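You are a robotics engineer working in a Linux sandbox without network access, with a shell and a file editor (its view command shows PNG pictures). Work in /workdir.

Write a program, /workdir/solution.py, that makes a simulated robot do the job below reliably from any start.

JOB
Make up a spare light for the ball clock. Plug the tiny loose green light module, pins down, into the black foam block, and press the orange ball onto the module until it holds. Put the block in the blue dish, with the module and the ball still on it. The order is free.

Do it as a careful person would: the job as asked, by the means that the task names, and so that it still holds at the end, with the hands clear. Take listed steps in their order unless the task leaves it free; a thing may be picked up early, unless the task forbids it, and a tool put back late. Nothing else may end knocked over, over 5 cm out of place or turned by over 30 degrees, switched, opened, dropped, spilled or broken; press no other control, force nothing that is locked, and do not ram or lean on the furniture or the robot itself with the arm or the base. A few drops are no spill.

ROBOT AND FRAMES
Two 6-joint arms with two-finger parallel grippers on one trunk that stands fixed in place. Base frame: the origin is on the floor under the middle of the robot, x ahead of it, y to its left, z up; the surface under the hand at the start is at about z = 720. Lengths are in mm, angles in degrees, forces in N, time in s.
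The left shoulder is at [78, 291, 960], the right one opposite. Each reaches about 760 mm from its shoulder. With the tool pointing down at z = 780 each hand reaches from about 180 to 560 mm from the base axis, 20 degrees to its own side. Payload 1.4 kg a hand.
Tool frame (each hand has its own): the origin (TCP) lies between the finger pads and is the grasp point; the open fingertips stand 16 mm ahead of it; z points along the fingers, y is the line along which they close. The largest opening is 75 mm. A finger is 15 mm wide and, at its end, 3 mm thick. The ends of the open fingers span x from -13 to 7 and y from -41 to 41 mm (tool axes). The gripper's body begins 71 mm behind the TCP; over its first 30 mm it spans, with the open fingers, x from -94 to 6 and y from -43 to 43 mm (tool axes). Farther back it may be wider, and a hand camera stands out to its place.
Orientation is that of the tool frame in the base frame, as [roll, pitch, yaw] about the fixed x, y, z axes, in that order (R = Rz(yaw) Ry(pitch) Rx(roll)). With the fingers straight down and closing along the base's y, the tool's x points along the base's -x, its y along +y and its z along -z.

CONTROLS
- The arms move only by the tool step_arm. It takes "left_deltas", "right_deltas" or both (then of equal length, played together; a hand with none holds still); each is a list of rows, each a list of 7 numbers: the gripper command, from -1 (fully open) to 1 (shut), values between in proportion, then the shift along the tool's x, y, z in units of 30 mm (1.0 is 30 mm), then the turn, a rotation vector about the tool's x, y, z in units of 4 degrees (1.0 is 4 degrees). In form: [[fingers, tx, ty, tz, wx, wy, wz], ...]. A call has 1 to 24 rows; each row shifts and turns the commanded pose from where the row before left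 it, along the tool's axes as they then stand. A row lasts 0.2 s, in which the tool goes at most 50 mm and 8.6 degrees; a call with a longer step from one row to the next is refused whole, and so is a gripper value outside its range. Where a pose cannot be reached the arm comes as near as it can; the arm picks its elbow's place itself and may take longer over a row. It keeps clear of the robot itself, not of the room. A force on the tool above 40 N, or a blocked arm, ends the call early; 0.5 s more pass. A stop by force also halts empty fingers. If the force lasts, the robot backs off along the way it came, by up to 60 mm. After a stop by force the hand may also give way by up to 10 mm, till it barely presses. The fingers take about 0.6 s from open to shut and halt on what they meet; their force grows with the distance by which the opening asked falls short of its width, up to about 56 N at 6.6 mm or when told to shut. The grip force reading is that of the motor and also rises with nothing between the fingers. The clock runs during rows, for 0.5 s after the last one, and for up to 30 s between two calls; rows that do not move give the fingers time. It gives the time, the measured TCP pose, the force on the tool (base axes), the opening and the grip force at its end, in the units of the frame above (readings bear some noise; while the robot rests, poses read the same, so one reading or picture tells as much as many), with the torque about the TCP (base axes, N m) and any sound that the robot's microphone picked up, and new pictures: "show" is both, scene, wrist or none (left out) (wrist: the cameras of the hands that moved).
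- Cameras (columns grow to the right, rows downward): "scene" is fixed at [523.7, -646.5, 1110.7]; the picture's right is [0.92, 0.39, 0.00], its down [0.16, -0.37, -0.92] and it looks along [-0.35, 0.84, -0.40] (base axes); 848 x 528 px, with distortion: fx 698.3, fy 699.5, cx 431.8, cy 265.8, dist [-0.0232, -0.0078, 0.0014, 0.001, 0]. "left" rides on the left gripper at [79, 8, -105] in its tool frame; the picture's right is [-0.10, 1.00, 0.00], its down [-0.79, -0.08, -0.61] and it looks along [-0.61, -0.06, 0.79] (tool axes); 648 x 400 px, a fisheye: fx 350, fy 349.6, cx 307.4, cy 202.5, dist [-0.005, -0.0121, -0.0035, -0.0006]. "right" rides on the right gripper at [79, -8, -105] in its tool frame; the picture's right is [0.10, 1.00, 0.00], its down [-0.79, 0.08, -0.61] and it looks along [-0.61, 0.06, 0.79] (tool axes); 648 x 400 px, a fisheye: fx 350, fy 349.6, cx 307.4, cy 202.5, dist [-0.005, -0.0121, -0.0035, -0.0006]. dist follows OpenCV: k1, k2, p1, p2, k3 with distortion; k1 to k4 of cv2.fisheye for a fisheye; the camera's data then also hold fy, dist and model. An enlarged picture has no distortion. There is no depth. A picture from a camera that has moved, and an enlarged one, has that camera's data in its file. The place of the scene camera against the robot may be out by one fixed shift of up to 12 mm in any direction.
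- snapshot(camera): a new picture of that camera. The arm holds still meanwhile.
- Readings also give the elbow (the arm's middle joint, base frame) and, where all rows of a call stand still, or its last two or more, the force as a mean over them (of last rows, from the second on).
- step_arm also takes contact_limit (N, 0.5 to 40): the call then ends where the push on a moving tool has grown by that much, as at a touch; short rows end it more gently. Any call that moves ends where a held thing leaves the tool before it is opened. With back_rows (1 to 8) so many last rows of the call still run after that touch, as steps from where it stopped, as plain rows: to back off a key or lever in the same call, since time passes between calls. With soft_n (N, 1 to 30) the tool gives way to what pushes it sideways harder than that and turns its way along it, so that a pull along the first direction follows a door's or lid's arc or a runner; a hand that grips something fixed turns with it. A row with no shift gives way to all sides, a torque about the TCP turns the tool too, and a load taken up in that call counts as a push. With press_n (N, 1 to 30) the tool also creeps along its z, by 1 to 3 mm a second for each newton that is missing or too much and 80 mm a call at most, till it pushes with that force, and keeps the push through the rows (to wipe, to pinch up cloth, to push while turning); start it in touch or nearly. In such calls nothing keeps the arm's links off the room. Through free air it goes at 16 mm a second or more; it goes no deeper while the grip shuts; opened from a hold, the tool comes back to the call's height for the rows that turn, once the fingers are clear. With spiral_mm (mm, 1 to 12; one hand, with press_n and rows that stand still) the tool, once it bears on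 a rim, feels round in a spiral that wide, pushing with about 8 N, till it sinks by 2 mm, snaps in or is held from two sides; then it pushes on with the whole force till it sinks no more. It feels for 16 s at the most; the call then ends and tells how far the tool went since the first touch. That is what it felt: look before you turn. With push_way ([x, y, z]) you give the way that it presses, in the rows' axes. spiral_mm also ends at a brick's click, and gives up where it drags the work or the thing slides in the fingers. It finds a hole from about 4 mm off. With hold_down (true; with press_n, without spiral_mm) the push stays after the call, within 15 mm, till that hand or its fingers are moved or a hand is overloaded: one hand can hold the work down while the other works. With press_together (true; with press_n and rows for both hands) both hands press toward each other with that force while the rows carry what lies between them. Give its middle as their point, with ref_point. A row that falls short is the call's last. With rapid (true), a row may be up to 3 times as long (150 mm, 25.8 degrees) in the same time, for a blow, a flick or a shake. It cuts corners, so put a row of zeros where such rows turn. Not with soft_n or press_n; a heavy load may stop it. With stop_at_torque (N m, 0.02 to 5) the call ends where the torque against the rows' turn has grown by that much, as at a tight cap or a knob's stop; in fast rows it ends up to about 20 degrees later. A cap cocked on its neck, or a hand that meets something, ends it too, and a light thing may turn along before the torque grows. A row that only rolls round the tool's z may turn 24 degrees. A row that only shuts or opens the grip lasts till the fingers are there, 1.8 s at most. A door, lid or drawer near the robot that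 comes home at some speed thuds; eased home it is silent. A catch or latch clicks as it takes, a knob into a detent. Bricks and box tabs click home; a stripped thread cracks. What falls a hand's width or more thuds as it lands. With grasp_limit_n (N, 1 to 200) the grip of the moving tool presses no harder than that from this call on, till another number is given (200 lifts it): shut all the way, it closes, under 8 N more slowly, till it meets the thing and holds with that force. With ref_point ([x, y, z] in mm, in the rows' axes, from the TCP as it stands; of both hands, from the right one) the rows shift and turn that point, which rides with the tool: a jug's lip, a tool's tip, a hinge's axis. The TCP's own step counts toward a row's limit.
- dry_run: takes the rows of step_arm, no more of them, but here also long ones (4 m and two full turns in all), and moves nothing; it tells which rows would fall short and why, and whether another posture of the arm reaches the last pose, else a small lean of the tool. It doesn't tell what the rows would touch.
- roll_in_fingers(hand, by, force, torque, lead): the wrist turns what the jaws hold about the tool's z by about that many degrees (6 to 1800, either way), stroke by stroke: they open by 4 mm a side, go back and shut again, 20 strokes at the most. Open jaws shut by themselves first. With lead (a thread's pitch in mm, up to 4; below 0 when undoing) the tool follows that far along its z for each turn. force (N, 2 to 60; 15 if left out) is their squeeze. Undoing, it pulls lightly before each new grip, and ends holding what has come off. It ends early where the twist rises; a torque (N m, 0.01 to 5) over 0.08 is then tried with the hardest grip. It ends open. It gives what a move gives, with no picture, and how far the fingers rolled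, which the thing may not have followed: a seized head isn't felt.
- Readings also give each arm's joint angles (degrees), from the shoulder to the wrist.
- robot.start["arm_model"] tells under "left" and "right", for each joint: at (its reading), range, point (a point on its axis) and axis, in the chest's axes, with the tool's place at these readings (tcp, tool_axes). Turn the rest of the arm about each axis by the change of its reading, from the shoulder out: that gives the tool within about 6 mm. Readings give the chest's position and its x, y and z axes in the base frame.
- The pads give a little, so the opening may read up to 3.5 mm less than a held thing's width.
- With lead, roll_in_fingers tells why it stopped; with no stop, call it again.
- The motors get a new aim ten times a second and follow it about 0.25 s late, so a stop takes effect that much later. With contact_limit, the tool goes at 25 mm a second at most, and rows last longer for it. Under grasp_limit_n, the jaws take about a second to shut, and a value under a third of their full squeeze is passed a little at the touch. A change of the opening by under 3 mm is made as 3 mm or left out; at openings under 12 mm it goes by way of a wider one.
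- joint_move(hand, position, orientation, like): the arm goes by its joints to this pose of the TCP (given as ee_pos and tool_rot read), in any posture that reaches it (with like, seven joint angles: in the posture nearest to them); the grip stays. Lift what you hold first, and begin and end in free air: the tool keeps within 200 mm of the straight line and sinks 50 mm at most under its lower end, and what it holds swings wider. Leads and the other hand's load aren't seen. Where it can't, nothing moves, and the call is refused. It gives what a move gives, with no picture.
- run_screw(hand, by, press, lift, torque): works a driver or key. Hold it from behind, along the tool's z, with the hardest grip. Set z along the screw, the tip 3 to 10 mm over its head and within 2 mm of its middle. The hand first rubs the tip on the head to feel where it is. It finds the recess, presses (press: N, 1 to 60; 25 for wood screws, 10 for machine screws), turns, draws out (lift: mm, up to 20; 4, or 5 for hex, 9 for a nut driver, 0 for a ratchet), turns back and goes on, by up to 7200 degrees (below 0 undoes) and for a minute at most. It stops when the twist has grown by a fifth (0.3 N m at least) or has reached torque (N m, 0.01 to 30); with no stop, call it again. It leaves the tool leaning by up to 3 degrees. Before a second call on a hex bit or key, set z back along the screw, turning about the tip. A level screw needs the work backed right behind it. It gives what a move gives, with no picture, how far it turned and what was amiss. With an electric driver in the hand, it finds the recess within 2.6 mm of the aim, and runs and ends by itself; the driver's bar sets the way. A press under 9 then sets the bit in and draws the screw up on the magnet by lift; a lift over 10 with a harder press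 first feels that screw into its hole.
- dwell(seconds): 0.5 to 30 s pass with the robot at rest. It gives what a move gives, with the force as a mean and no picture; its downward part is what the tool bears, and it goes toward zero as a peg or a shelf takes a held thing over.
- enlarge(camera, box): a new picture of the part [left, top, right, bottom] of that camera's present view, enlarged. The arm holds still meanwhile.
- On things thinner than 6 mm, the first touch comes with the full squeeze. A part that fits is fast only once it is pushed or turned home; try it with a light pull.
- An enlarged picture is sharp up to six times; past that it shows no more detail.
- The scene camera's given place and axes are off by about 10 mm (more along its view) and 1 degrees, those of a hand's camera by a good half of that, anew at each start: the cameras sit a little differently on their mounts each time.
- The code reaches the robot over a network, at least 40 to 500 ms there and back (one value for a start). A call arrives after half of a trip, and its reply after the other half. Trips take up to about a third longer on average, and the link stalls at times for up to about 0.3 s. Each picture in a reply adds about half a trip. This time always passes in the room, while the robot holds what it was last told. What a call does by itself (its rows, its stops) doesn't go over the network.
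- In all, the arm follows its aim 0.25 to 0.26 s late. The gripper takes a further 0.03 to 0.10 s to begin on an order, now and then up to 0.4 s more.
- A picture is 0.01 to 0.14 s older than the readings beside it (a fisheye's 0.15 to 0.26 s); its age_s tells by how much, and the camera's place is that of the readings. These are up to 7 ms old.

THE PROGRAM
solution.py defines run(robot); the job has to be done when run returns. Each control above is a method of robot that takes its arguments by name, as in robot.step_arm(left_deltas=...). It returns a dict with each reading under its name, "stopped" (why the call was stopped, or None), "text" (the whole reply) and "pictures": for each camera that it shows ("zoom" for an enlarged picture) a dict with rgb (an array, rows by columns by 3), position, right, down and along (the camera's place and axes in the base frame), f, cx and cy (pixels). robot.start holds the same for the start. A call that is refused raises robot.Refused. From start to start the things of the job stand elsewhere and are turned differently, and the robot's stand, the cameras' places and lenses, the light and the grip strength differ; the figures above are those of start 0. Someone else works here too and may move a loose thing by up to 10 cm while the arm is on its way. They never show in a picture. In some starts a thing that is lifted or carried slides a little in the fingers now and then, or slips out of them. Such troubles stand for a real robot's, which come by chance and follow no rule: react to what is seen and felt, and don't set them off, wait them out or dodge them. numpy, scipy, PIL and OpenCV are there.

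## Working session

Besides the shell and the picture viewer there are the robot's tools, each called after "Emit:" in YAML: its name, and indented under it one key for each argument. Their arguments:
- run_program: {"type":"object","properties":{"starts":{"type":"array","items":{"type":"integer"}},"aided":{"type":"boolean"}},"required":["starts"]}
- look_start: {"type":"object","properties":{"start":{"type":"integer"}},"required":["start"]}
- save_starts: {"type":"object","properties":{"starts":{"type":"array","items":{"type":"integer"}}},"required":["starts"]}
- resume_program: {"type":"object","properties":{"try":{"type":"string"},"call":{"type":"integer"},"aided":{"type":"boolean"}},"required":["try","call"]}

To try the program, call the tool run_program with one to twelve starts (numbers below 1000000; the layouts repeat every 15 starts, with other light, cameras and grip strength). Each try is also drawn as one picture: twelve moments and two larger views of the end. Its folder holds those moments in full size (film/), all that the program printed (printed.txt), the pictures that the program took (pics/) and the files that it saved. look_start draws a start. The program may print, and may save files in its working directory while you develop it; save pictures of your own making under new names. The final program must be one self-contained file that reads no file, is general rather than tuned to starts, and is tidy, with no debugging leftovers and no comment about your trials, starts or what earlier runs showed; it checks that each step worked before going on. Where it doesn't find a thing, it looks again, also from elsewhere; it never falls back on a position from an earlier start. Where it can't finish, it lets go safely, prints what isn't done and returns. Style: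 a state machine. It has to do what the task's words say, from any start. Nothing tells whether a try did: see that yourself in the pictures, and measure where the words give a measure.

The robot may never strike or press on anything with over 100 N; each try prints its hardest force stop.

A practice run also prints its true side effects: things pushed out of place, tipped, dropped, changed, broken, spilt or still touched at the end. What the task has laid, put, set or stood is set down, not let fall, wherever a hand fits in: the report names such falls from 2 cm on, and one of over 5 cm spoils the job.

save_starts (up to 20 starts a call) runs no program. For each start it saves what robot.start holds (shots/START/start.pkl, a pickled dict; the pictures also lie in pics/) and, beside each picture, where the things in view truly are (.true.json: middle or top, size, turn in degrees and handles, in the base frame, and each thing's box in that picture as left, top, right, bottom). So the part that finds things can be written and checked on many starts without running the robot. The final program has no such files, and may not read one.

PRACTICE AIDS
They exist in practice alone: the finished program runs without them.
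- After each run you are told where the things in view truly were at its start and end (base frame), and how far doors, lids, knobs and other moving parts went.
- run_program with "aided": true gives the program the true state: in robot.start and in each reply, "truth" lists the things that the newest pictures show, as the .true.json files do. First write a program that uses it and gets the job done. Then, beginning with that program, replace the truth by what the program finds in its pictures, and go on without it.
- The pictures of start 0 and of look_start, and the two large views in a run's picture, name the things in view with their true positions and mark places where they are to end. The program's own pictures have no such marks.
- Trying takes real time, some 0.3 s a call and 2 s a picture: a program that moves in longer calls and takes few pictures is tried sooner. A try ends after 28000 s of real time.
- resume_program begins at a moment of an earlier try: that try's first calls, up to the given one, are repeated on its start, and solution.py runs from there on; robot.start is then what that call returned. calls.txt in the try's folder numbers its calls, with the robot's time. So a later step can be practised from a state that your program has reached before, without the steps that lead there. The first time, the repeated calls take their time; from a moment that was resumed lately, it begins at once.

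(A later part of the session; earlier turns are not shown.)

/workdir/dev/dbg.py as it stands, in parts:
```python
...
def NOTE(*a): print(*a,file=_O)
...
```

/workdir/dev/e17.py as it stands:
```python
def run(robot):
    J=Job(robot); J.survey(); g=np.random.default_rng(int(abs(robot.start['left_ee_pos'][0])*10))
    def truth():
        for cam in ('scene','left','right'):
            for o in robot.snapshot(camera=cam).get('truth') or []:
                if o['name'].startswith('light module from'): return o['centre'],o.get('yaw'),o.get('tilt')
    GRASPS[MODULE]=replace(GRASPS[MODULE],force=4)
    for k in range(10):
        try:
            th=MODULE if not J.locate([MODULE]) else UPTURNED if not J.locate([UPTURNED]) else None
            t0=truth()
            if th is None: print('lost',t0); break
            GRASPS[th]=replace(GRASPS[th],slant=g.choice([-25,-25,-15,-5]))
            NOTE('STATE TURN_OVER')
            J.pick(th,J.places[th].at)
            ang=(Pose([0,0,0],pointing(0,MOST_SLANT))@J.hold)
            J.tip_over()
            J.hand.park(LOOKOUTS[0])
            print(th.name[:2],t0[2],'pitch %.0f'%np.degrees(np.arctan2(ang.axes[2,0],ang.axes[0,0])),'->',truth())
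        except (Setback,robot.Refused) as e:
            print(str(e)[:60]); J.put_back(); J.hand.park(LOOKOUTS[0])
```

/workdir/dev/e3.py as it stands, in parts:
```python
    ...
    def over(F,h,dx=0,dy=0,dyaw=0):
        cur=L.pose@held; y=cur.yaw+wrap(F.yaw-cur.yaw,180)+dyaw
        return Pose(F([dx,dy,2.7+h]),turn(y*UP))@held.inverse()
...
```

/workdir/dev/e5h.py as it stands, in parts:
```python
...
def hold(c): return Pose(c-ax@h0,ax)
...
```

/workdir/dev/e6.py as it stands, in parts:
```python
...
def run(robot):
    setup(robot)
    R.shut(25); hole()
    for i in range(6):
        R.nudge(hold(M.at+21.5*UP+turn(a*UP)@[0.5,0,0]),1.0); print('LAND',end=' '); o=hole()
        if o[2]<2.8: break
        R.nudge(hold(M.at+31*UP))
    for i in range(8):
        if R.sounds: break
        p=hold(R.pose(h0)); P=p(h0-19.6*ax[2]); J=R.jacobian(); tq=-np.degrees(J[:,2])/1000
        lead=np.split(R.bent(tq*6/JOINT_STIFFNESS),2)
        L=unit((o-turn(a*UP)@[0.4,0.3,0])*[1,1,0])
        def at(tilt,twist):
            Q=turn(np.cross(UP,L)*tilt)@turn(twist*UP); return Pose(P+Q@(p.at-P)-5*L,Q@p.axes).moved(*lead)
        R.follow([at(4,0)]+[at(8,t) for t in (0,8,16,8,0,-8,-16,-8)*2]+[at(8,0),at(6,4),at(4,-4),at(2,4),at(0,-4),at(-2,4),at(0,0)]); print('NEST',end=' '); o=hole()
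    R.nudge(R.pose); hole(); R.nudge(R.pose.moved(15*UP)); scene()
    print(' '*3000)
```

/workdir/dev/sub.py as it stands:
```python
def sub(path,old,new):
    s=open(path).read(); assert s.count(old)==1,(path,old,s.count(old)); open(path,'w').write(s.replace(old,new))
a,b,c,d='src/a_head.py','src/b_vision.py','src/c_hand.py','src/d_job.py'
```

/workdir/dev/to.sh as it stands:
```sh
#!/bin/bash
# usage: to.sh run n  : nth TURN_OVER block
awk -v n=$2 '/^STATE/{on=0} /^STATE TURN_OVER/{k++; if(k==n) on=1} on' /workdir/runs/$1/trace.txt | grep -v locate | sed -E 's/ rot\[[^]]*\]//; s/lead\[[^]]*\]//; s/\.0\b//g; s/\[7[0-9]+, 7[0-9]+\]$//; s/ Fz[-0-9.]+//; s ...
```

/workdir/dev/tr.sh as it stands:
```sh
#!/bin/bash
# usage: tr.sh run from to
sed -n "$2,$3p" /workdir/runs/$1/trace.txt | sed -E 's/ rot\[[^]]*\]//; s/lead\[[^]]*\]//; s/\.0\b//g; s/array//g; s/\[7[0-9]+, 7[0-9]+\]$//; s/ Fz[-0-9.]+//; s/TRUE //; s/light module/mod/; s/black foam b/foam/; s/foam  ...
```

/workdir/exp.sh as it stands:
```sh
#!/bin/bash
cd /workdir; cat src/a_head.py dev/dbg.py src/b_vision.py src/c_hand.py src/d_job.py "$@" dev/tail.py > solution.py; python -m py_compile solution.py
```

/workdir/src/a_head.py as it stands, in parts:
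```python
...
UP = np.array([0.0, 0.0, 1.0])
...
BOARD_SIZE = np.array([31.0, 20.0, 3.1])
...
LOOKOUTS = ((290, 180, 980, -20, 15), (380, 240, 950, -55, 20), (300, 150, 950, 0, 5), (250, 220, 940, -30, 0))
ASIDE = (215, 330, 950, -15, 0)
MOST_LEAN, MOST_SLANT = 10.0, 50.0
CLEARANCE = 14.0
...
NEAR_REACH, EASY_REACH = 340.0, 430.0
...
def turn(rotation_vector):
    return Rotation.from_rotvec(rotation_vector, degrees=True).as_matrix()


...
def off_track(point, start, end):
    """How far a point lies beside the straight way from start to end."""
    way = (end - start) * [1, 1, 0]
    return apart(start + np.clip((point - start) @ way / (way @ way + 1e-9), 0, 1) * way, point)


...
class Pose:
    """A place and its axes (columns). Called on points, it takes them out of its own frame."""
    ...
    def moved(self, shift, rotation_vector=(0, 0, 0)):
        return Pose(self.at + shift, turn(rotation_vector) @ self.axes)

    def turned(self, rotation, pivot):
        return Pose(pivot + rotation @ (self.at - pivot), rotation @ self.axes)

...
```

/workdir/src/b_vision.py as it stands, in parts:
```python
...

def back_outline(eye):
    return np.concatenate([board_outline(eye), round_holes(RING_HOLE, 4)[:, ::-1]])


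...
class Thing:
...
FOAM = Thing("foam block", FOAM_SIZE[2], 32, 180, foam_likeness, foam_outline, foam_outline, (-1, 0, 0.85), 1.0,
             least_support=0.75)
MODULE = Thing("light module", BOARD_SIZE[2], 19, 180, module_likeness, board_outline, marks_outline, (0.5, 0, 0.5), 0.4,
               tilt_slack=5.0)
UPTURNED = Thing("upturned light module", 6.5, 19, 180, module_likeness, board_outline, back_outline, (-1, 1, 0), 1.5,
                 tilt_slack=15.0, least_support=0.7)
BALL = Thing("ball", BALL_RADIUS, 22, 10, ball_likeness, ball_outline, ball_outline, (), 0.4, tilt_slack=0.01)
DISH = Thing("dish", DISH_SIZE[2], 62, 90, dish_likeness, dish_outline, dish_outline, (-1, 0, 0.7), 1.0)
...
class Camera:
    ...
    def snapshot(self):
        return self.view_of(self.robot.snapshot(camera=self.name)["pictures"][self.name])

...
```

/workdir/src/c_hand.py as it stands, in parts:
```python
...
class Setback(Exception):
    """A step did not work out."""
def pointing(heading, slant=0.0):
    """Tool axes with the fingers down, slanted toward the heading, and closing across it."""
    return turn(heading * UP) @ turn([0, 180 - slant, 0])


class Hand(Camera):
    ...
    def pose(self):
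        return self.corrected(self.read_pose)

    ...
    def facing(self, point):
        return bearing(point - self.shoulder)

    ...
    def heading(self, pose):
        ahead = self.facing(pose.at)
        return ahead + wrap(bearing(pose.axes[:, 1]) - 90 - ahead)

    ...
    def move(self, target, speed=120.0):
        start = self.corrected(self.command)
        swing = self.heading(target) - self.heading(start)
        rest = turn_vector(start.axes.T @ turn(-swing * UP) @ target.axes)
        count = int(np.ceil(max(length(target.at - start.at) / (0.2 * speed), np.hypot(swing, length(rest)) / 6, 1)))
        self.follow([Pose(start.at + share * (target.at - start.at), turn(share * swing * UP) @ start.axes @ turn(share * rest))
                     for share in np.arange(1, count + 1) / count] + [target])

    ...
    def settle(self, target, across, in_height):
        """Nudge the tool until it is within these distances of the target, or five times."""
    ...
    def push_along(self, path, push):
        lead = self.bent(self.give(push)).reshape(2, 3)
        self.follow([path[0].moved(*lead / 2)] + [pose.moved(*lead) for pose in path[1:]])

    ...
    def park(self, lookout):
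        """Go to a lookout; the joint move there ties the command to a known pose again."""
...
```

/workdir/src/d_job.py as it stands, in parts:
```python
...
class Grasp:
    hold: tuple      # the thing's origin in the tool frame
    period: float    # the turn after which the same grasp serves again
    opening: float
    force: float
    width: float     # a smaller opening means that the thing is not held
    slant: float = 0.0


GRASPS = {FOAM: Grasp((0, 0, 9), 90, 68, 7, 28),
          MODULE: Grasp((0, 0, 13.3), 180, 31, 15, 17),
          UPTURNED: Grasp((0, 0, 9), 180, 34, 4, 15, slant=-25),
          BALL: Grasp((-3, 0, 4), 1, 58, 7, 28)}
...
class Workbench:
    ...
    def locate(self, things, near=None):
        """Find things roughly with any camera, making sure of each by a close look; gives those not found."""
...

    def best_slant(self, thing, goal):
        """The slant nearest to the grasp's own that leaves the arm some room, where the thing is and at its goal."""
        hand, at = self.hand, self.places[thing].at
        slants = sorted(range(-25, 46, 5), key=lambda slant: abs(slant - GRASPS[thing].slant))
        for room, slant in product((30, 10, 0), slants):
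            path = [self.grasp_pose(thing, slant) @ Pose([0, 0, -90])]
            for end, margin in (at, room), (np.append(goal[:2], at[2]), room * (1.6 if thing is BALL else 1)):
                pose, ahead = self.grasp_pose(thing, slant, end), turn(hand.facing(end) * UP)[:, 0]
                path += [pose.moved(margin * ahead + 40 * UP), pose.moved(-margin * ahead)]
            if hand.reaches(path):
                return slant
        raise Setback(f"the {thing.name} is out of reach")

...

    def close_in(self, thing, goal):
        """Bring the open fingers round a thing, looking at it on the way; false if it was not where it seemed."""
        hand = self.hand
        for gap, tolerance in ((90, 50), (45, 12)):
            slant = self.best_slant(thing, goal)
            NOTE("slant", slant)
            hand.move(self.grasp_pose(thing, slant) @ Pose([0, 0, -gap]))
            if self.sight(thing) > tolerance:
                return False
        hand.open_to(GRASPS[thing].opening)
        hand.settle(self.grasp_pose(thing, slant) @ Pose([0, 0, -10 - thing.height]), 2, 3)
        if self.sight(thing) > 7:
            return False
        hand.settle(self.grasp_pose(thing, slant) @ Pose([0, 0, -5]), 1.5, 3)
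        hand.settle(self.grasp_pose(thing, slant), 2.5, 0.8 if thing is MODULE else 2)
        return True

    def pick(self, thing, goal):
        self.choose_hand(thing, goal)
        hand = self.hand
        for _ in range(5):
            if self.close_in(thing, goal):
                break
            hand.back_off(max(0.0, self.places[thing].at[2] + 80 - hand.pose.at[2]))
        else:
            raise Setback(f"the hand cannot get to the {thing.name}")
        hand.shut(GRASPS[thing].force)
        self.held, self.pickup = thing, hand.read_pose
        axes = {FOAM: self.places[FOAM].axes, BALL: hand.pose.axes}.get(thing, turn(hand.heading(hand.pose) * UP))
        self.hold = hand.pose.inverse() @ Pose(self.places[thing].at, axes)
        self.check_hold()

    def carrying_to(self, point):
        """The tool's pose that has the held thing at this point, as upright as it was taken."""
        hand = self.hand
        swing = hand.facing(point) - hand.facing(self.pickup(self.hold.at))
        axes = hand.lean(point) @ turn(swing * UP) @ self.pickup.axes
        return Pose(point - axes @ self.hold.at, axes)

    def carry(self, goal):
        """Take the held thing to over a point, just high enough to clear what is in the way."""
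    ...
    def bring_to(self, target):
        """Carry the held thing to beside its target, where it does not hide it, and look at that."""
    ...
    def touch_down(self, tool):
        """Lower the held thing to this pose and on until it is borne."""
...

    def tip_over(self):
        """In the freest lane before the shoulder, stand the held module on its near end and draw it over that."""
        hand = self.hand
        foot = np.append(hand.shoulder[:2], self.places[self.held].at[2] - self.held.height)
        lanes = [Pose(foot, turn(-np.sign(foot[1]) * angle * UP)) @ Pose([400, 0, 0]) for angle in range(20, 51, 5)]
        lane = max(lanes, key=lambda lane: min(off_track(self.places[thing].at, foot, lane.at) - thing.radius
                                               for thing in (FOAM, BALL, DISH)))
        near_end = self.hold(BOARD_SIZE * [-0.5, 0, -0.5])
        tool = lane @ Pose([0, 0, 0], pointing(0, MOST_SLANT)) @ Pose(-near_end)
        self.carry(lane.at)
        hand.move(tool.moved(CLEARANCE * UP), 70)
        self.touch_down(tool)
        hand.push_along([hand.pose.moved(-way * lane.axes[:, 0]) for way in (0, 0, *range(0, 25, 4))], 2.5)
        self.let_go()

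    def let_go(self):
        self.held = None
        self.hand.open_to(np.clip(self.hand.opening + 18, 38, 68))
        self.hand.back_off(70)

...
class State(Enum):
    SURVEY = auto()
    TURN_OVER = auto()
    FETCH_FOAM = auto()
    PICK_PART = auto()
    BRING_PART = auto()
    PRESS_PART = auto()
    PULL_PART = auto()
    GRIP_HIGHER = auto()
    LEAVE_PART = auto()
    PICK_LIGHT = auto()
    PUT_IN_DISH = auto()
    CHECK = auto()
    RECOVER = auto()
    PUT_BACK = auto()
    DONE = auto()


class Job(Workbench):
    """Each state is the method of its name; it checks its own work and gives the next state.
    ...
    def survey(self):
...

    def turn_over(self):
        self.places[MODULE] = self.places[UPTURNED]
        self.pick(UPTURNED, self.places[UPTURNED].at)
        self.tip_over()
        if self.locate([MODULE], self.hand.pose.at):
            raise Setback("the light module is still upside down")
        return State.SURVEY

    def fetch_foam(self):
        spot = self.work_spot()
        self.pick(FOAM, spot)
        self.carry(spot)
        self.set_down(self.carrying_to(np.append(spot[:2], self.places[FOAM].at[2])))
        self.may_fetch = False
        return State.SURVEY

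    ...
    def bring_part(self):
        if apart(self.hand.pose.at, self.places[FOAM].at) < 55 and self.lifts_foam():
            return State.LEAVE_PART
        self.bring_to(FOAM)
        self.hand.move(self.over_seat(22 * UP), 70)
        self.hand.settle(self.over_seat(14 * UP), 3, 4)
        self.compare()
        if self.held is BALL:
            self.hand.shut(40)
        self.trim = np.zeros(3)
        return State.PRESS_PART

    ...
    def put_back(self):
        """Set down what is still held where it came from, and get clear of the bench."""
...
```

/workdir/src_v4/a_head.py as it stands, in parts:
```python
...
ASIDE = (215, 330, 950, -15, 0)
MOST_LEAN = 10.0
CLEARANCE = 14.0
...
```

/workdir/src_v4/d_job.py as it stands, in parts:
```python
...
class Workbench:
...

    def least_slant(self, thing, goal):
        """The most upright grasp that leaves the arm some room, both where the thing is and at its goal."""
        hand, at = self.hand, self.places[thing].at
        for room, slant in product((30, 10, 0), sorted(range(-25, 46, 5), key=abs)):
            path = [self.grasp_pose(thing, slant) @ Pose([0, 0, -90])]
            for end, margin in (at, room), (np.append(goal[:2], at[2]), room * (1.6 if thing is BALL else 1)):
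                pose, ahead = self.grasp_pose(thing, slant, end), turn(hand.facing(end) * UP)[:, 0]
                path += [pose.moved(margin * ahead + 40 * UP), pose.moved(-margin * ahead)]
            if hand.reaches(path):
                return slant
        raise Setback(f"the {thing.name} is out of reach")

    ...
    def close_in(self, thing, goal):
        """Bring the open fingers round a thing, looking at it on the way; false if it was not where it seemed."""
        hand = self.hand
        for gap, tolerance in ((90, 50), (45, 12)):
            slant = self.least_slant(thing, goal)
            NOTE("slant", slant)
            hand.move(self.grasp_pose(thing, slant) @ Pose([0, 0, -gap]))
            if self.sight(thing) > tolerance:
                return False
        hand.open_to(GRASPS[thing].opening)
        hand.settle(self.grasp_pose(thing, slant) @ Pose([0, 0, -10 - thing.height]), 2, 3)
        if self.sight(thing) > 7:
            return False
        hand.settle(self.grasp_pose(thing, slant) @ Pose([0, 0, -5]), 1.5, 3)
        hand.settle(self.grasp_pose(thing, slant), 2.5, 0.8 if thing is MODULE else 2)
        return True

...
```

Emit:
run_program:
  starts: [2,5,8,9]
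  aided: true

```text
start 2: the program ran to its end; ended at 454 s after 676 calls; force stops 0; side effects: none; picture: runs/061_start2/film.png
truly, at the start (base frame, mm): black foam block middle [430.0, 14.0, 724.0], turned 63.0 degrees; light module from the foam block middle [372.0, 194.0, 724.0], turned 170.0 degrees; blue dish middle [243.0, -95.0, 731.0], turned 16.0 degrees; tester contact slider middle [497.0, 228.0, 745.0], slid to -0.0 (shut 0.0, open 12.0); ping pong ball middle [480.0, -90.0, 740.0], turned -90.0 degrees; cell tester middle [515.0, 260.0, 733.0], turned -90.0 degrees; alkaline cell middle [468.0, 390.0, 729.0], turned -90.0 degrees; alkaline cell middle [488.0, 390.0, 729.0], turned -90.0 degrees; small cell tray middle [500.0, 390.0, 726.0], turned -90.0 degrees; rechargeable cell middle [508.0, 390.0, 729.0], turned -90.0 degrees; rechargeable cell middle [528.0, 390.0, 729.0], turned -90.0 degrees; green carrier board middle [545.0, -405.0, 757.0], turned -86.0 degrees; offcut tin middle [635.0, -295.0, 761.0], turned -84.0 degrees
truly, at the end (base frame, mm): black foam block middle [430.0, 14.0, 724.0], turned 63.0 degrees; light module from the foam block middle [436.0, 167.0, 724.0], turned 157.0 degrees; blue dish middle [243.0, -95.0, 731.0], turned 16.0 degrees; tester contact slider middle [497.0, 228.0, 745.0], slid to -0.0 (shut 0.0, open 12.0); cell tester middle [515.0, 260.0, 733.0], turned -90.0 degrees; alkaline cell middle [468.0, 390.0, 729.0], turned -90.0 degrees; alkaline cell middle [488.0, 390.0, 729.0], turned -90.0 degrees; green carrier board middle [545.0, -405.0, 757.0], turned -86.0 degrees; small cell tray middle [500.0, 390.0, 726.0], turned -90.0 degrees; rechargeable cell middle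 [508.0, 390.0, 729.0], turned -90.0 degrees; rechargeable cell middle [528.0, 390.0, 729.0], turned -90.0 degrees; ping pong ball middle [480.0, -90.0, 740.0], turned -90.0 degrees
truly, parts that move: tester contact slider slides from 0 (shut) to 12 (open) mm: -0 at the start, -0 to -0 on the way, -0 at the end; third right parts cabinet drawer slides from 0 (shut) to 125 (open) mm: 0 at the start, 0 to 0 on the way, 0 at the end; bottom right parts cabinet drawer slides from 0 (shut) to 125 (open) mm: 0 at the start, 0 to 0 on the way, 0 at the end; second right parts cabinet drawer slides from 0 (shut) to 125 (open) mm: 0 at the start, 0 to 0 on the way, 0 at the end
li 0 pitch 65 -> ([435.0, 166.0, 724.0], 156.0, 0)
li 0 pitch 65 -> ([435.0, 168.0, 724.0], 160.0, 0)
li 0 pitch 60 -> ([436.0, 167.0, 724.0], 156.0, 0)
li 0 pitch 61 -> ([436.0, 166.0, 724.0], 156.0, 0)
li 0 pitch 55 -> ([433.0, 167.0, 724.0], 156.0, 0)
li 0 pitch 65 -> ([434.0, 168.0, 724.0], 156.0, 0)
li 0 pitch 60 -> ([435.0, 168.0, 724.0], 156.0, 0)
li 0 pitch 55 -> ([436.0, 167.0, 724.0], 156.0, 0)
li 0 pitch 60 -> ([435.0, 167.0, 724.0], 157.0, 0)
li 0 pitch 60 -> ([436.0, 167.0, 724.0], 157.0, 0)

start 5: the program ran to its end; ended at 511 s after 605 calls; force stops 0; side effects: none; picture: runs/061_start5/film.png
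truly, at the start (base frame, mm): black foam block middle [508.0, 105.0, 724.0], turned 102.0 degrees; light module from the foam block middle [395.0, 76.0, 724.0], turned -48.0 degrees; blue dish middle [457.0, -146.0, 731.0], turned 121.0 degrees; alkaline cell middle [568.0, 440.0, 729.0], turned -90.0 degrees; sponge middle [600.0, 555.0, 736.0]; alkaline cell middle [588.0, 440.0, 729.0], turned -90.0 degrees; red flat cell tub middle [580.0, 655.0, 745.0], turned -90.0 degrees; small cell tray middle [600.0, 440.0, 726.0], turned -90.0 degrees; rechargeable cell middle [608.0, 440.0, 729.0], turned -90.0 degrees; rechargeable cell middle [628.0, 440.0, 729.0], turned -90.0 degrees; cell tester middle [615.0, 310.0, 733.0], turned -90.0 degrees; tester contact slider middle [597.0, 278.0, 745.0], slid to -0.0 (shut 0.0, open 12.0); ping pong ball middle [580.0, -40.0, 740.0], turned -90.0 degrees
truly, at the end (base frame, mm): black foam block middle [508.0, 105.0, 724.0], turned 102.0 degrees; light module from the foam block middle [346.0, 24.0, 724.0], turned -48.0 degrees; blue dish middle [457.0, -146.0, 731.0], turned 121.0 degrees; tester contact slider middle [597.0, 278.0, 745.0], slid to -0.0 (shut 0.0, open 12.0); cell tester middle [615.0, 310.0, 733.0], turned -90.0 degrees; ping pong ball middle [580.0, -40.0, 740.0], turned -90.0 degrees
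truly, parts that move: tester contact slider slides from 0 (shut) to 12 (open) mm: -0 at the start, -0 to -0 on the way, -0 at the end
li 0 pitch 60 -> ([347.0, 24.0, 724.0], -48.0, 0)
li 0 pitch 55 -> ([345.0, 24.0, 724.0], -47.0, 0)
li 0 pitch 65 -> ([344.0, 26.0, 724.0], -47.0, 0)
li 0 pitch 65 -> ([346.0, 23.0, 724.0], -48.0, 0)
li 0 pitch 55 -> ([346.0, 25.0, 724.0], -47.0, 0)
li 0 pitch 41 -> ([346.0, 24.0, 724.0], -47.0, 0)
li 0 pitch 55 -> ([345.0, 23.0, 724.0], -47.0, 0)
li 0 pitch 60 -> ([345.0, 24.0, 724.0], -47.0, 0)
li 0 pitch 55 -> ([346.0, 23.0, 724.0], -47.0, 0)
li 0 pitch 60 -> ([346.0, 24.0, 724.0], -48.0, 0)

start 8: the program ran to its end; ended at 382 s after 335 calls; force stops 0; side effects: none; picture: runs/061_start8/film.png
truly, at the start (base frame, mm): black foam block middle [455.0, 63.0, 724.0], turned -36.0 degrees; light module from the foam block middle [388.0, 216.0, 724.0], turned -98.0 degrees; blue dish middle [429.0, -92.0, 731.0], turned -97.0 degrees; ping pong ball middle [530.0, 10.0, 740.0], turned -90.0 degrees; green carrier board middle [595.0, -305.0, 757.0], turned -86.0 degrees; sleeve offcut middle [672.0, -190.0, 757.0], turned -98.0 degrees; offcut tin middle [685.0, -195.0, 761.0], turned -84.0 degrees; tester contact slider middle [547.0, 328.0, 745.0], slid to -0.0 (shut 0.0, open 12.0); soldering iron middle [690.0, -415.0, 787.0], turned 0.0 degrees; brass wool pot middle [715.0, -335.0, 763.0], turned -90.0 degrees; cell tester middle [565.0, 360.0, 733.0], turned -90.0 degrees
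truly, at the end (base frame, mm): black foam block middle [455.0, 63.0, 724.0], turned -36.0 degrees; light module from the foam block middle [342.0, 23.0, 724.0], turned -43.0 degrees; blue dish middle [429.0, -92.0, 731.0], turned -97.0 degrees; tester contact slider middle [547.0, 328.0, 745.0], slid to -0.0 (shut 0.0, open 12.0); ping pong ball middle [530.0, 10.0, 740.0], turned -90.0 degrees; cell tester middle [565.0, 360.0, 733.0], turned -90.0 degrees; green carrier board middle [595.0, -305.0, 757.0], turned -86.0 degrees
truly, parts that move: tester contact slider slides from 0 (shut) to 12 (open) mm: -0 at the start, -0 to -0 on the way, -0 at the end
li 0 pitch 65 -> ([343.0, 26.0, 724.0], -43.0, 0)
a pose is out of the left hand's reach
li 0 pitch 55 -> ([340.0, 25.0, 724.0], -44.0, 0)
li 0 pitch 60 -> ([343.0, 22.0, 724.0], -43.0, 0)
a pose is out of the left hand's reach
a pose is out of the left hand's reach
a pose is out of the left hand's reach
a pose is out of the left hand's reach
a pose is out of the left hand's reach
li 0 pitch 55 -> ([342.0, 23.0, 724.0], -43.0, 0)

start 9: the program ran to its end; ended at 455 s after 624 calls; force stops 0; side effects: none; picture: runs/061_start9/film.png
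truly, at the start (base frame, mm): black foam block middle [473.0, -2.0, 724.0], turned 37.0 degrees; light module from the foam block middle [336.0, 193.0, 724.0], turned -36.0 degrees; blue dish middle [372.0, -262.0, 731.0], turned 118.0 degrees; ping pong ball middle [530.0, -90.0, 740.0], turned -90.0 degrees; tester contact slider middle [547.0, 228.0, 745.0], slid to -0.0 (shut 0.0, open 12.0); cell tester middle [565.0, 260.0, 733.0], turned -90.0 degrees; green carrier board middle [595.0, -405.0, 757.0], turned -86.0 degrees; sleeve offcut middle [672.0, -290.0, 757.0], turned -98.0 degrees; offcut tin middle [685.0, -295.0, 761.0], turned -84.0 degrees; sleeve offcut middle [685.0, -295.0, 757.0], turned -84.0 degrees; alkaline cell middle [518.0, 390.0, 729.0], turned -90.0 degrees; bare copper lead middle [655.0, -380.0, 754.0], turned -70.0 degrees; sleeve offcut middle [698.0, -300.0, 757.0], turned -70.0 degrees; alkaline cell middle [538.0, 390.0, 729.0], turned -90.0 degrees; small cell tray middle [550.0, 390.0, 726.0], turned -90.0 degrees; rechargeable cell middle [558.0, 390.0, 729.0], turned -90.0 degrees
truly, at the end (base frame, mm): black foam block middle [473.0, -2.0, 724.0], turned 37.0 degrees; light module from the foam block middle [321.0, 2.0, 724.0], turned -47.0 degrees; blue dish middle [372.0, -262.0, 731.0], turned 118.0 degrees; tester contact slider middle [547.0, 228.0, 745.0], slid to -0.0 (shut 0.0, open 12.0); cell tester middle [565.0, 260.0, 733.0], turned -90.0 degrees; alkaline cell middle [518.0, 390.0, 729.0], turned -90.0 degrees; alkaline cell middle [538.0, 390.0, 729.0], turned -90.0 degrees; small cell tray middle [550.0, 390.0, 726.0], turned -90.0 degrees; rechargeable cell middle [558.0, 390.0, 729.0], turned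 -90.0 degrees; green carrier board middle [595.0, -405.0, 757.0], turned -86.0 degrees; rechargeable cell middle [578.0, 390.0, 729.0], turned -90.0 degrees; ping pong ball middle [530.0, -90.0, 740.0], turned -90.0 degrees
truly, parts that move: tester contact slider slides from 0 (shut) to 12 (open) mm: -0 at the start, -0 to -0 on the way, -0 at the end
li 0 pitch 66 -> ([317.0, 5.0, 724.0], -48.0, 0)
li 0 pitch 60 -> ([319.0, 3.0, 724.0], -47.0, 0)
li 0 pitch 54 -> ([319.0, 3.0, 724.0], -47.0, 0)
li 0 pitch 60 -> ([319.0, 3.0, 724.0], -48.0, 0)
li 0 pitch 55 -> ([320.0, 3.0, 724.0], -47.0, 0)
li 0 pitch 55 -> ([319.0, 3.0, 724.0], -47.0, 0)
li 0 pitch 60 -> ([320.0, 2.0, 724.0], -48.0, 0)
li 0 pitch 55 -> ([319.0, 2.0, 724.0], -48.0, 0)
li 0 pitch 60 -> ([320.0, 2.0, 724.0], -48.0, 0)
li 0 pitch 55 -> ([321.0, 2.0, 724.0], -47.0, 0)
```

```bash
cd /workdir && dev/to.sh 061_start2 1 | sed -n '/^hold/,$p' | head -24; grep -E "^ l" runs/061_start2/trace.txt | sed -n 12,20p | cut -c1-120
```

```text
hold [-0.7 -0. 16.5] [ -0.1 165. 0.1]
 l t38.9 n6 at[370.8 190.4 748.8] w19.5 g4.3 
 mod [370, 193, 736] 170 0 
 l t41 n7 at[441.5 164.9 753.6] w19.5 g4.6 
 mod [441, 168, 739] 170 5 
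 l t44.3 n13 at[431.7 164.4 760.4] w19.5 g3.7 
 mod [445, 162, 748] 151 62 
 l t45.6 n3 at[425. 167. 746.8] w19.5 g3.9 
 mod [439, 164, 736] 152 61 
 l t47.1 n4 at[427.6 166.8 751.1] w19.5 g4.1 
 mod [442, 164, 740] 152 61 
 l t48.8 n5 at[428.6 165.3 742. ] w19.9 g4.5 
 mod [445, 162, 735] 153 51 
 l t50 n2 at[429.2 166. 740.9] w19.9 g4.4 
 mod [446, 162, 734] 154 47 
 l t51.1 n2 at[429.9 164.3 739.8] w19.9 g4.4 
 mod [447, 162, 734] 155 44 
 l t53.6 n9 at[411.7 170.7 740.1] w19.9 g4.2 
 mod [429, 168, 734] 155 44 
 l t55.1 n3 at[410.8 174.7 740. ] w37.4 g0.1 
 mod [435, 166, 724] 156 0 
 l t57.4 n7 at[361.8 191.8 786.5] w37.8 g0 
 l t59.7 n8 at[289.5 182.2 979.4] w37.8 g0.1 
 l t60.5 n0 at[289.6 182.2 979.5] w37.8 g0.2 
 l t34.0 n2 at[371.8 190.4 736.4] lead[-4.6 -0.6 -8.2] rot[-0.3  0.8 -0.2] Fz4.3 w30.8 g0.1   
 l t36.3 n5 at[371.8 189.5 736.3] lead[-4.6  0.3 -8.1] rot[-0.1  0.8 -0.1] Fz3.6 w19.5 g4.2 {'grasp_limit_n': 4}  
 l t38.9 n6 at[370.8 190.4 748.8] lead[ 2.6 -1.4  5.4] rot[ 0.1 -0.6 -0.1] Fz-2.5 w19.5 g4.3   
 l t41.0 n7 at[441.5 164.9 753.6] lead[-2.1 -2.  -3. ] rot[ 0.1  0.7 -0. ] Fz2.1 w19.5 g4.6   
 l t44.3 n13 at[431.7 164.4 760.4] lead[-3.4  1.6 -4.2] rot[ 0.2  0.5 -0.1] Fz2.7 w19.5 g3.7   
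 l t45.6 n3 at[425.  167.  746.8] lead[ 0.2  1.4 -1.7] rot[0.1 0.3 0. ] Fz2.7 w19.5 g3.9   
 l t47.1 n4 at[427.6 166.8 751.1] lead[ 5.5 -1.3  5.3] rot[ 0.1 -1.1  0. ] Fz-1.7 w19.5 g4.1   
 l t48.8 n5 at[428.6 165.3 742. ] lead[-3.8  0.9 -5.5] rot[ 0.2  1.3 -0.1] Fz0.9 w19.9 g4.5   
 l t50.0 n2 at[429.2 166.  740.9] lead[-3.5  2.8 -7.4] rot[0.2 1.4 0.2] Fz4.8 w19.9 g4.4   
```

```bash
cd /workdir && cat > /tmp/ed.py <<'E'
exec(open('dev/sub.py').read())
s=open(d).read()
i=s.index('    def tip_over(self):'); j=s.index('    def let_go(self):')
s=s[:i]+'''    def tip_over(self):
        """Stand the held module on its near end on the foam, where that cannot skid, and draw it over it."""
        hand, foam = self.hand, self.places[FOAM].at
        lanes = [Pose(foam, turn((hand.facing(foam) + angle) * UP)) for angle in (0, 25, -25, 50, -50)]
        lane = max(lanes, key=lambda lane: min(50, *(off_track(self.places[thing].at, foam, lane([-150, 0, 0])) - thing.radius
                                                     for thing in (BALL, DISH))))
        tool = lane @ Pose([8, 0, 0], pointing(0, MOST_SLANT)) @ Pose(-self.hold(BOARD_SIZE * [-0.5, 0, -0.5]))
        hand.move(tool.moved(CLEARANCE * UP), 70)
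        self.touch_down(tool)
        hand.push_along([hand.pose.moved(-way * lane.axes[:, 0]) for way in (0, 0, *range(0, 25, 4))], 2.5)
        self.let_go()

'''+s[j:]
open(d,'w').write(s)
sub(d,'''        self.tip_over()
''','''        self.bring_to(FOAM)
        self.tip_over()
''')
sub(a,'10.0, 50.0','10.0, 55.0')
sub('dev/e17.py','            J.tip_over()','            J.bring_to(FOAM); J.tip_over()')
sub('dev/e17.py','J.survey(); g','J.survey() is State.FETCH_FOAM and J.fetch_foam() and J.survey(); g')
sub('dev/e17.py',"'->',truth())","'->',truth(),J.locate([FOAM]),J.places[FOAM].at[:2].round())")
sub('dev/e17.py',"range(10)","range(8)")
E
python /tmp/ed.py && ./exp.sh dev/e17.py
```

```text
(no output)
```

Emit:
run_program:
  starts: [2,5,10]
  aided: true

```text
start 2: the program ran to its end; ended at 459 s after 659 calls; force stops 0; side effects: none; picture: runs/062_start2/film.png
truly, at the start (base frame, mm): black foam block middle [430.0, 14.0, 724.0], turned 63.0 degrees; light module from the foam block middle [372.0, 194.0, 724.0], turned 170.0 degrees; blue dish middle [243.0, -95.0, 731.0], turned 16.0 degrees; tester contact slider middle [497.0, 228.0, 745.0], slid to -0.0 (shut 0.0, open 12.0); ping pong ball middle [480.0, -90.0, 740.0], turned -90.0 degrees; cell tester middle [515.0, 260.0, 733.0], turned -90.0 degrees; alkaline cell middle [468.0, 390.0, 729.0], turned -90.0 degrees; alkaline cell middle [488.0, 390.0, 729.0], turned -90.0 degrees; small cell tray middle [500.0, 390.0, 726.0], turned -90.0 degrees; rechargeable cell middle [508.0, 390.0, 729.0], turned -90.0 degrees; rechargeable cell middle [528.0, 390.0, 729.0], turned -90.0 degrees; green carrier board middle [545.0, -405.0, 757.0], turned -86.0 degrees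; offcut tin middle [635.0, -295.0, 761.0], turned -84.0 degrees
truly, at the end (base frame, mm): black foam block middle [300.0, 67.0, 724.0], turned 45.0 degrees; light module from the foam block middle [339.0, 42.0, 724.0], turned 141.0 degrees; blue dish middle [243.0, -95.0, 731.0], turned 16.0 degrees; tester contact slider middle [497.0, 228.0, 745.0], slid to -0.0 (shut 0.0, open 12.0); cell tester middle [515.0, 260.0, 733.0], turned -90.0 degrees; alkaline cell middle [468.0, 390.0, 729.0], turned -90.0 degrees; alkaline cell middle [488.0, 390.0, 729.0], turned -90.0 degrees; green carrier board middle [545.0, -405.0, 757.0], turned -86.0 degrees; small cell tray middle [500.0, 390.0, 726.0], turned -90.0 degrees; rechargeable cell middle [508.0, 390.0, 729.0], turned -90.0 degrees; rechargeable cell middle [528.0, 390.0, 729.0], turned -90.0 degrees; ping pong ball middle [480.0, -90.0, 740.0], turned -90.0 degrees
truly, parts that move: tester contact slider slides from 0 (shut) to 12 (open) mm: -0 at the start, -0 to -0 on the way, -0 at the end; third right parts cabinet drawer slides from 0 (shut) to 125 (open) mm: 0 at the start, 0 to 0 on the way, 0 at the end; second right parts cabinet drawer slides from 0 (shut) to 125 (open) mm: 0 at the start, 0 to 0 on the way, 0 at the end; bottom right parts cabinet drawer slides from 0 (shut) to 125 (open) mm: 0 at the start, 0 to 0 on the way, 0 at the end
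stopped in row 7 (left hand): the held thing left the tool; 
li 0 pitch 60 -> ([378.0, -1.0, 729.0], 136.0, 18) [] [363.  19.]
the light module is no longer in sight
up 18 pitch 46 -> ([344.0, 17.0, 732.0], 135.0, 0) [] [349.  39.]
li 0 pitch 60 -> ([361.0, 8.0, 724.0], -50.0, 150) [] [334.  46.]
stopped in row 3 (right hand): the held thing left the tool;
li 0 pitch 80 -> ([345.0, 21.0, 724.0], -42.0, 150) [] [311.  62.]
up 150 pitch 59 -> ([339.0, 42.0, 724.0], 141.0, 0) [] [299.  73.]

start 5: the program ran to its end; ended at 419 s after 502 calls; force stops 0; side effects: led spare tipped; picture: runs/062_start5/film.png
truly, at the start (base frame, mm): black foam block middle [508.0, 105.0, 724.0], turned 102.0 degrees; light module from the foam block middle [395.0, 76.0, 724.0], turned -48.0 degrees; blue dish middle [457.0, -146.0, 731.0], turned 121.0 degrees; alkaline cell middle [568.0, 440.0, 729.0], turned -90.0 degrees; sponge middle [600.0, 555.0, 736.0]; alkaline cell middle [588.0, 440.0, 729.0], turned -90.0 degrees; red flat cell tub middle [580.0, 655.0, 745.0], turned -90.0 degrees; small cell tray middle [600.0, 440.0, 726.0], turned -90.0 degrees; rechargeable cell middle [608.0, 440.0, 729.0], turned -90.0 degrees; rechargeable cell middle [628.0, 440.0, 729.0], turned -90.0 degrees; cell tester middle [615.0, 310.0, 733.0], turned -90.0 degrees; tester contact slider middle [597.0, 278.0, 745.0], slid to -0.0 (shut 0.0, open 12.0); ping pong ball middle [580.0, -40.0, 740.0], turned -90.0 degrees
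truly, at the end (base frame, mm): black foam block middle [314.0, -8.0, 724.0], turned 78.0 degrees; light module from the foam block middle [297.0, 7.0, 731.0], turned -26.0 degrees; blue dish middle [457.0, -146.0, 731.0], turned 121.0 degrees; tester contact slider middle [597.0, 278.0, 745.0], slid to -0.0 (shut 0.0, open 12.0); cell tester middle [615.0, 310.0, 733.0], turned -90.0 degrees; ping pong ball middle [580.0, -40.0, 740.0], turned -90.0 degrees
truly, parts that move: tester contact slider slides from 0 (shut) to 12 (open) mm: -0 at the start, -0 to -0 on the way, -0 at the end
li 0 pitch 64 -> ([376.0, -19.0, 728.0], -36.0, 14) [] [348.   7.]
up 14 pitch 49 -> ([344.0, 9.0, 732.0], 41.0, 0) [] [334. -11.]
li 0 pitch 60 -> ([337.0, 23.0, 728.0], 48.0, 13) [] [310.   7.]
li 13 pitch 82 -> ([297.0, 7.0, 731.0], -26.0, 129) [] [318.  -8.]
the upturned light module is no longer in sight
the upturned light module is no longer in sight
the upturned light module is no longer in sight
the upturned light module is no longer in sight

start 10: the program ran to its end; ended at 211 s after 347 calls; force stops 0; side effects: none; picture: runs/062_start10/film.png
truly, at the start (base frame, mm): black foam block middle [523.0, 127.0, 724.0], turned -55.0 degrees; light module from the foam block middle [389.0, 146.0, 724.0], turned -15.0 degrees; blue dish middle [362.0, 25.0, 731.0], turned 68.0 degrees; tester contact slider middle [597.0, 328.0, 745.0], slid to -0.0 (shut 0.0, open 12.0); ping pong ball middle [580.0, 10.0, 740.0], turned -90.0 degrees; cell tester middle [615.0, 360.0, 733.0], turned -90.0 degrees; alkaline cell middle [568.0, 490.0, 729.0], turned -90.0 degrees; alkaline cell middle [588.0, 490.0, 729.0], turned -90.0 degrees
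truly, at the end (base frame, mm): black foam block middle [441.0, 117.0, 724.0], turned -48.0 degrees; light module from the foam block middle [475.0, 104.0, 730.0], turned -34.0 degrees; blue dish middle [362.0, 25.0, 731.0], turned 68.0 degrees; tester contact slider middle [597.0, 328.0, 745.0], slid to -0.0 (shut 0.0, open 12.0); ping pong ball middle [580.0, 10.0, 740.0], turned -90.0 degrees; cell tester middle [615.0, 360.0, 733.0], turned -90.0 degrees
truly, parts that move: tester contact slider slides from 0 (shut) to 12 (open) mm: -0 at the start, -0 to -0 on the way, -0 at the end; bottom right parts cabinet drawer slides from 0 (shut) to 125 (open) mm: 0 at the start, 0 to 0 on the way, 0 at the end; third right parts cabinet drawer slides from 0 (shut) to 125 (open) mm: 0 at the start, 0 to 0 on the way, 0 at the end
li 0 pitch 60 -> ([478.0, 108.0, 732.0], -28.0, 0) [] [462. 107.]
li 0 pitch 55 -> ([497.0, 100.0, 728.0], -21.0, 17) [] [447. 104.]
up 17 pitch 36 -> ([475.0, 104.0, 730.0], -34.0, 20) [] [436. 110.]
lost ([475.0, 104.0, 730.0], -34.0, 20)
```

```bash
cd /workdir && dev/to.sh 061_start8 2 | grep -v "^ mod" | head -24; dev/to.sh 061_start8 6 | grep -v "^ mod" | sed -n '8,22p'
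```

```text
STATE TURN_OVER
slant -15
 fit15 mod sup 0.91 at [342.9 26.6 727.3] yaw 134.5 tilt 0.7
found mod left [340.3 30.1 723.1]
```

```bash
cd /workdir && n=$(grep -n "STATE TURN_OVER" runs/061_start8/trace.txt | sed -n 2p | cut -d: -f1); dev/tr.sh 061_start8 $((n-6)) $((n+14)) 130; grep -A1 "STATE TURN_OVER" runs/061_start8/trace.txt | cut -c1-40 | grep -v -E "STATE|--"
```

```text
 l t123.7 n7 at[288.1 73. 787.5] w38.6 g0.1 
 l t127.1 n9 at[290. 180.7 980.6] w38.6 g0.1 
 l t128.4 n0 at[289.8 180.3 980.6] w38.6 g0 
locate mod [('l', ([340.6, 28.2]), 0.98), ('l', ([593.4, 360.8]), 0.68), ('r', ([361.4, 31. ]), 0.84), ('r', ([ 697.3, -242.6]), 0
 fit14 mod sup 0.90 at [343.1 26.5 726.8] yaw 134.5 tilt 0.6
found mod left [340.8 29.6 723.1]
STATE TURN_OVER
slant -15
locate mod [('l', ([340.5, 28.3]), 0.98), ('l', ([594.5, 360.8]), 0.67), ('r', ([360.1, 28.8]), 0.85), ('r', ([ 697.2, -242.7]), 0
 fit15 mod sup 0.91 at [342.9 26.6 727.3] yaw 134.5 tilt 0.7
found mod left [340.3 30.1 723.1]
STATE TURN_OVER
slant -5
 l t148 n11 at[346.8 24.4 828.7] w38.6 g0 
 fit16 mod sup 1.00 at [341.4 20.9 724.2] yaw 133.7 tilt 0.5
slant -5
 l t152.8 n3 at[347.8 18.9 788.8] w38.6 g0 
 fit17 mod sup 1.00 at [341.6 20.7 723.8] yaw 133.7 tilt 0.3
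 l t157.2 n3 at[346. 20.1 786.5] w31.6 g0 
 l t160.3 n8 at[342.5 20. 750.7] w31.6 g0 
 fit18 mod sup 1.00 at [340.4 20.5 724.2] yaw 133.8 tilt 0.1
 r t28.5 n6 at[ 217.1 -331.4  952.9] lea
slant -15
slant -5
slant -15
slant -15
slant -15
slant -15
slant -15
slant -15
slant -5
```

```bash
cd /workdir && grep -H "reach" runs/0[345]*/printed.txt | sort | uniq -c | cut -c1-140; cat > /tmp/ed.py <<'E'
exec(open('dev/sub.py').read())
s=open(d).read()
i=s.index('    def tip_over(self):'); j=s.index('    def let_go(self):')
s=s[:i]+'''    def lower_on_end(self, distance, axes):
        """Lower the held board onto its near end, so far along the freest lane from the shoulder; gives that lane."""
        hand = self.hand
        foot = np.append(hand.shoulder[:2], self.places[BOARD].at[2] - BOARD.height)
        lanes = [Pose(foot, turn(-np.sign(foot[1]) * angle * UP)) for angle in range(20, 51, 5)]
        lane = max(lanes, key=lambda lane: min(off_track(self.places[thing].at, foot, lane([EASY_REACH, 0, 0])) - thing.radius
                                               for thing in (FOAM, BALL, DISH)))
        tool = lane @ Pose([distance, 0, 0], axes) @ Pose(-self.hold(BOARD_SIZE * [-0.5, 0, -0.5]))
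        self.carry(tool(self.hold.at))
        hand.move(tool.moved(CLEARANCE * UP), 70)
        self.touch_down(tool)
        self.places[BOARD] = lane @ Pose([distance + BOARD_SIZE[0] / 2, 0, BOARD.height])
        return lane

'''+s[j:]
i=s.index('    def turn_over(self):'); j=s.index('    def fetch_foam(self):')
s=s[:i]+'''    def lay_out(self):
        """Lay a module that leans, or lies on its back, in the open. On its back, it stays with its far end raised."""
        self.places[MODULE] = self.places[BOARD]
        self.pick(BOARD, self.places[BOARD].at)
        self.lower_on_end(295, turn([0, -18, 0]) @ self.hold.axes.T)
        self.let_go()
        return State.TURN_OVER if self.locate([MODULE], self.places[BOARD].at) else State.SURVEY

    def turn_over(self):
        """Take it with the hand leaning back, stand it on end with the hand leaning ahead, and draw it over."""
        hand = self.hand
        self.pick(BOARD, self.places[BOARD].at, slant=-30)
        back = -self.lower_on_end(390, pointing(0, 55)).axes[:, 0]
        hand.push_along([hand.pose.moved(way * back) for way in range(0, 21, 4)], 1.5)
        self.let_go()
        if self.locate([MODULE], self.places[BOARD].at):
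            raise Setback("the light module is still on its back")
        return State.SURVEY

'''+s[j:]
s=s.replace('UPTURNED','BOARD')
open(d,'w').write(s)
sub(b,'''UPTURNED = Thing("upturned light module", 6.5, 19, 180, module_likeness, board_outline, back_outline, (-1, 1, 0), 1.5,
                 tilt_slack=15.0, least_support=0.7)''','''# The module again, known by its board alone, for when it does not lie flat on its pins.
BOARD = replace(MODULE, height=6.5, sharp_outline=holed_outline, contrast=(-1, 1, 0), grain=1.5, tilt_slack=15.0,
                least_support=0.7)''')
sub(b,'def back_outline','def holed_outline')
sub(a,'MOST_LEAN, MOST_SLANT = 10.0, 55.0','MOST_LEAN = 10.0')
sub(d,'    slant: float = 0.0\n','')
sub(d,'34, 4, 15, slant=-25)','34, 7, 15)')
sub(d,'    TURN_OVER = auto()\n','    LAY_OUT = auto()\n    TURN_OVER = auto()\n')
sub(d,'''    def best_slant(self, thing, goal):
        """The slant nearest to the grasp's own that leaves the arm some room, where the thing is and at its goal."""
        hand, at = self.hand, self.places[thing].at
        slants = sorted(range(-25, 46, 5), key=lambda slant: abs(slant - GRASPS[thing].slant))
        for room, slant in product((30, 10, 0), slants):''','''    def least_slant(self, thing, goal):
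        """The most upright grasp that leaves the arm some room, both where the thing is and at its goal."""
        hand, at = self.hand, self.places[thing].at
        for room, slant in product((30, 10, 0), sorted(range(-25, 46, 5), key=abs)):''')
s=open(d).read().replace('best_slant','least_slant'); open(d,'w').write(s)
sub(d,'def close_in(self, thing, goal):','def close_in(self, thing, goal, fixed_slant):')
sub(d,'            slant = self.least_slant(thing, goal)','            slant = fixed_slant or self.least_slant(thing, goal)')
sub(d,'def pick(self, thing, goal):','def pick(self, thing, goal, slant=None):')
sub(d,'self.close_in(thing, goal):','self.close_in(thing, goal, slant):')
E
python /tmp/ed.py; cat > dev/e17.py <<'E'
def run(robot):
    J=Job(robot); J.survey() is State.FETCH_FOAM and J.fetch_foam() and J.survey(); g=np.random.default_rng(int(abs(robot.start['left_ee_pos'][0])*10))
    def truth():
        for cam in ('scene','left','right'):
            for o in robot.snapshot(camera=cam).get('truth') or []:
                if o['name'].startswith('light module from'): return '%d,%d/%d'%(*o['centre'][:2],o.get('tilt'))
    for k in range(5):
        log=[]
        try:
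            # spoil: flip it, then drop it somewhere near the foam
            NOTE('STATE SPOIL')
            J.places[BOARD]=J.places[MODULE].moved(3*UP)
            if k%3!=2: 
                J.lay_out()
                try: J.turn_over()
                except Setback: pass
                J.hand.park(LOOKOUTS[0]); log.append('flip '+truth()); J.locate([BOARD])
            J.pick(BOARD,J.places[FOAM].at); h=J.hand
            p=J.places[FOAM].at+turn(g.uniform(0,360)*UP)[:,0]*(g.uniform(24,32) if k%3 else g.uniform(0,70))+12*UP
            J.carry(p); t=J.carrying_to(p); t=t.turned(turn((h.facing(p)+g.uniform(-85,85)-h.heading(t))*UP),p); h.move(t); h.settle(t,2,3); J.let_go(); h.park(LOOKOUTS[0])
        except (Setback,robot.Refused) as e:
            log.append('spoil: '+str(e)[:40]); J.put_back(); J.hand.park(LOOKOUTS[0])
        log.append('| '+truth()); s=State.SURVEY; J.setbacks=0
        while s not in (State.FETCH_FOAM,State.PICK_PART) and J.setbacks<4:
            try:
                NOTE('STATE',s.name); o=s; s=getattr(J,s.name.lower())()
            except (Setback,robot.Refused) as e:
                log.append('!'+str(e)[:50]); J.setbacks+=1; s=State.RECOVER
            if o in (State.LAY_OUT,State.TURN_OVER): log.append(o.name[:4]+' '+truth())
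        print(*log)
        if J.setbacks>=4: break
E
./exp.sh dev/e17.py
```

```text
      1 runs/032_start0/printed.txt: r t10.7 n3 at[ 131.1 -215.4  877.7] lead[ 28.9 -84.6 -77.7] F[2.2 0.3 0.4] w75.0 g0.1   {'right hand ou
      1 runs/032_start0/printed.txt: r t16.2 n7 at[ 237.9 -113.9 1034.8] lead[ 92.1 -16.1 -54.8] F[-2.4 -3.7 -2.9] w75.0 g0.0   {'right hand
      1 runs/032_start0/printed.txt: r t2.4 n16 at[ 498.8 -190.4  927.6] lead[141.2 -59.6 -27.6] F[-12.5  -1.4  -5.7] w75.0 g0.0   {'right h
      1 runs/032_start0/printed.txt: r t21.3 n11 at[ 141.6 -153.7 1027.1] lead[ 58.4  23.7 -47.1] F[ 0.7  0.3 -0.1] w75.0 g0.0   {'right han
      1 runs/032_start0/printed.txt: r t23.9 n12 at[104.6 -60.6 879.2] lead[ 95.4  60.6 -89.2] F[2.4 0.9 0.5] w75.0 g0.1   {'right hand out 
      1 runs/032_start0/printed.txt: r t24.7 n6 at[105.4 -57.5 876.9] lead[144.6 157.5 -86.9] F[-0.6 -3.6 -0.5] w75.0 g0.0   {'right hand ou
      1 runs/032_start0/printed.txt: r t7.1 n7 at[ 159.8 -215.6  878.1] lead[120.2 -84.4 -78.1] F[1.  2.6 1.1] w75.0 g0.0   {'right hand out
      1 runs/032_start0/printed.txt: r t9.1 n3 at[ 131.2 -215.3  877.7] lead[ 88.8 -84.7 -77.7] F[2.1 0.4 0.8] w75.0 g0.0   {'right hand out
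      1 runs/032_start0/printed.txt: r t9.9 n3 at[ 131.1 -215.3  877.7] lead[ 58.9 -84.7 -77.7] F[ 2.   1.1 -0.2] w75.0 g0.1   {'right hand 
      1 runs/032_start0/printed.txt:right hand out of reach, 
      3 runs/034_start1/printed.txt:PRESS_BALL: a pose is out of reach
      1 runs/034_start10/printed.txt:PICK_BALL: the ball is out of reach
      1 runs/034_start10/printed.txt:PRESS_BALL: a pose is out of reach
      1 runs/034_start11/printed.txt:PUT_IN_DISH: a pose is out of reach
      4 runs/034_start11/printed.txt:RECOVER: a pose is out of reach
      5 runs/034_start3/printed.txt:PLUG_MODULE: a pose is out of reach
      1 runs/034_start8/printed.txt:PLUG_MODULE: a pose is out of reach
      8 runs/036_start1/printed.txt:BRING_PART: a pose is out of the left hand's reach
      8 runs/036_start3/printed.txt:BRING_PART: a pose is out of the right hand's reach
      2 runs/036_start5/printed.txt:PICK_PART: the light module is out of reach
      6 runs/036_start6/printed.txt:BRING_PART: a pose is out of the right hand's reach
      1 runs/036_start6/printed.txt:PRESS_PART: a pose is out of the left hand's reach
      1 runs/041_start100/printed.txt:PICK_PART: a pose is out of the right hand's reach
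     12 runs/041_start107/printed.txt:PUT_IN_DISH: a pose is out of the right hand's reach
      2 runs/043_start100/printed.txt:PICK_PART: the ball is out of reach
      1 runs/043_start101/printed.txt:PUT_IN_DISH: a pose is out of the left hand's reach
      1 runs/045_start100/printed.txt:25 right hand would fall short: row 2 (row 2: the arm is stretched; short by 15.0 mm and 0.0 degrees; 
      1 runs/045_start100/printed.txt:30 every row is in reach
      1 runs/045_start100/printed.txt:35 right hand would fall short: row 4 (row 4: the arm would meet the robot's body; short by 21.0 mm an
      1 runs/045_start100/printed.txt:40 right hand would fall short: row 4 (row 4: the arm would meet the robot's body; short by 29.0 mm an
      1 runs/045_start100/printed.txt:45 right hand would fall short: row 4, 5 (row 4: the arm would meet the robot's body; short by 37.0 mm
      2 runs/048_start113/printed.txt:PRESS_PART: a pose is out of the left hand's reach
      2 runs/048_start115/printed.txt:PRESS_PART: a pose is out of the left hand's reach
      5 runs/048_start120/printed.txt:PICK_PART: the light module is out of reach
      5 runs/055_start217/printed.txt:BRING_PART: a pose is out of the left hand's reach
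```

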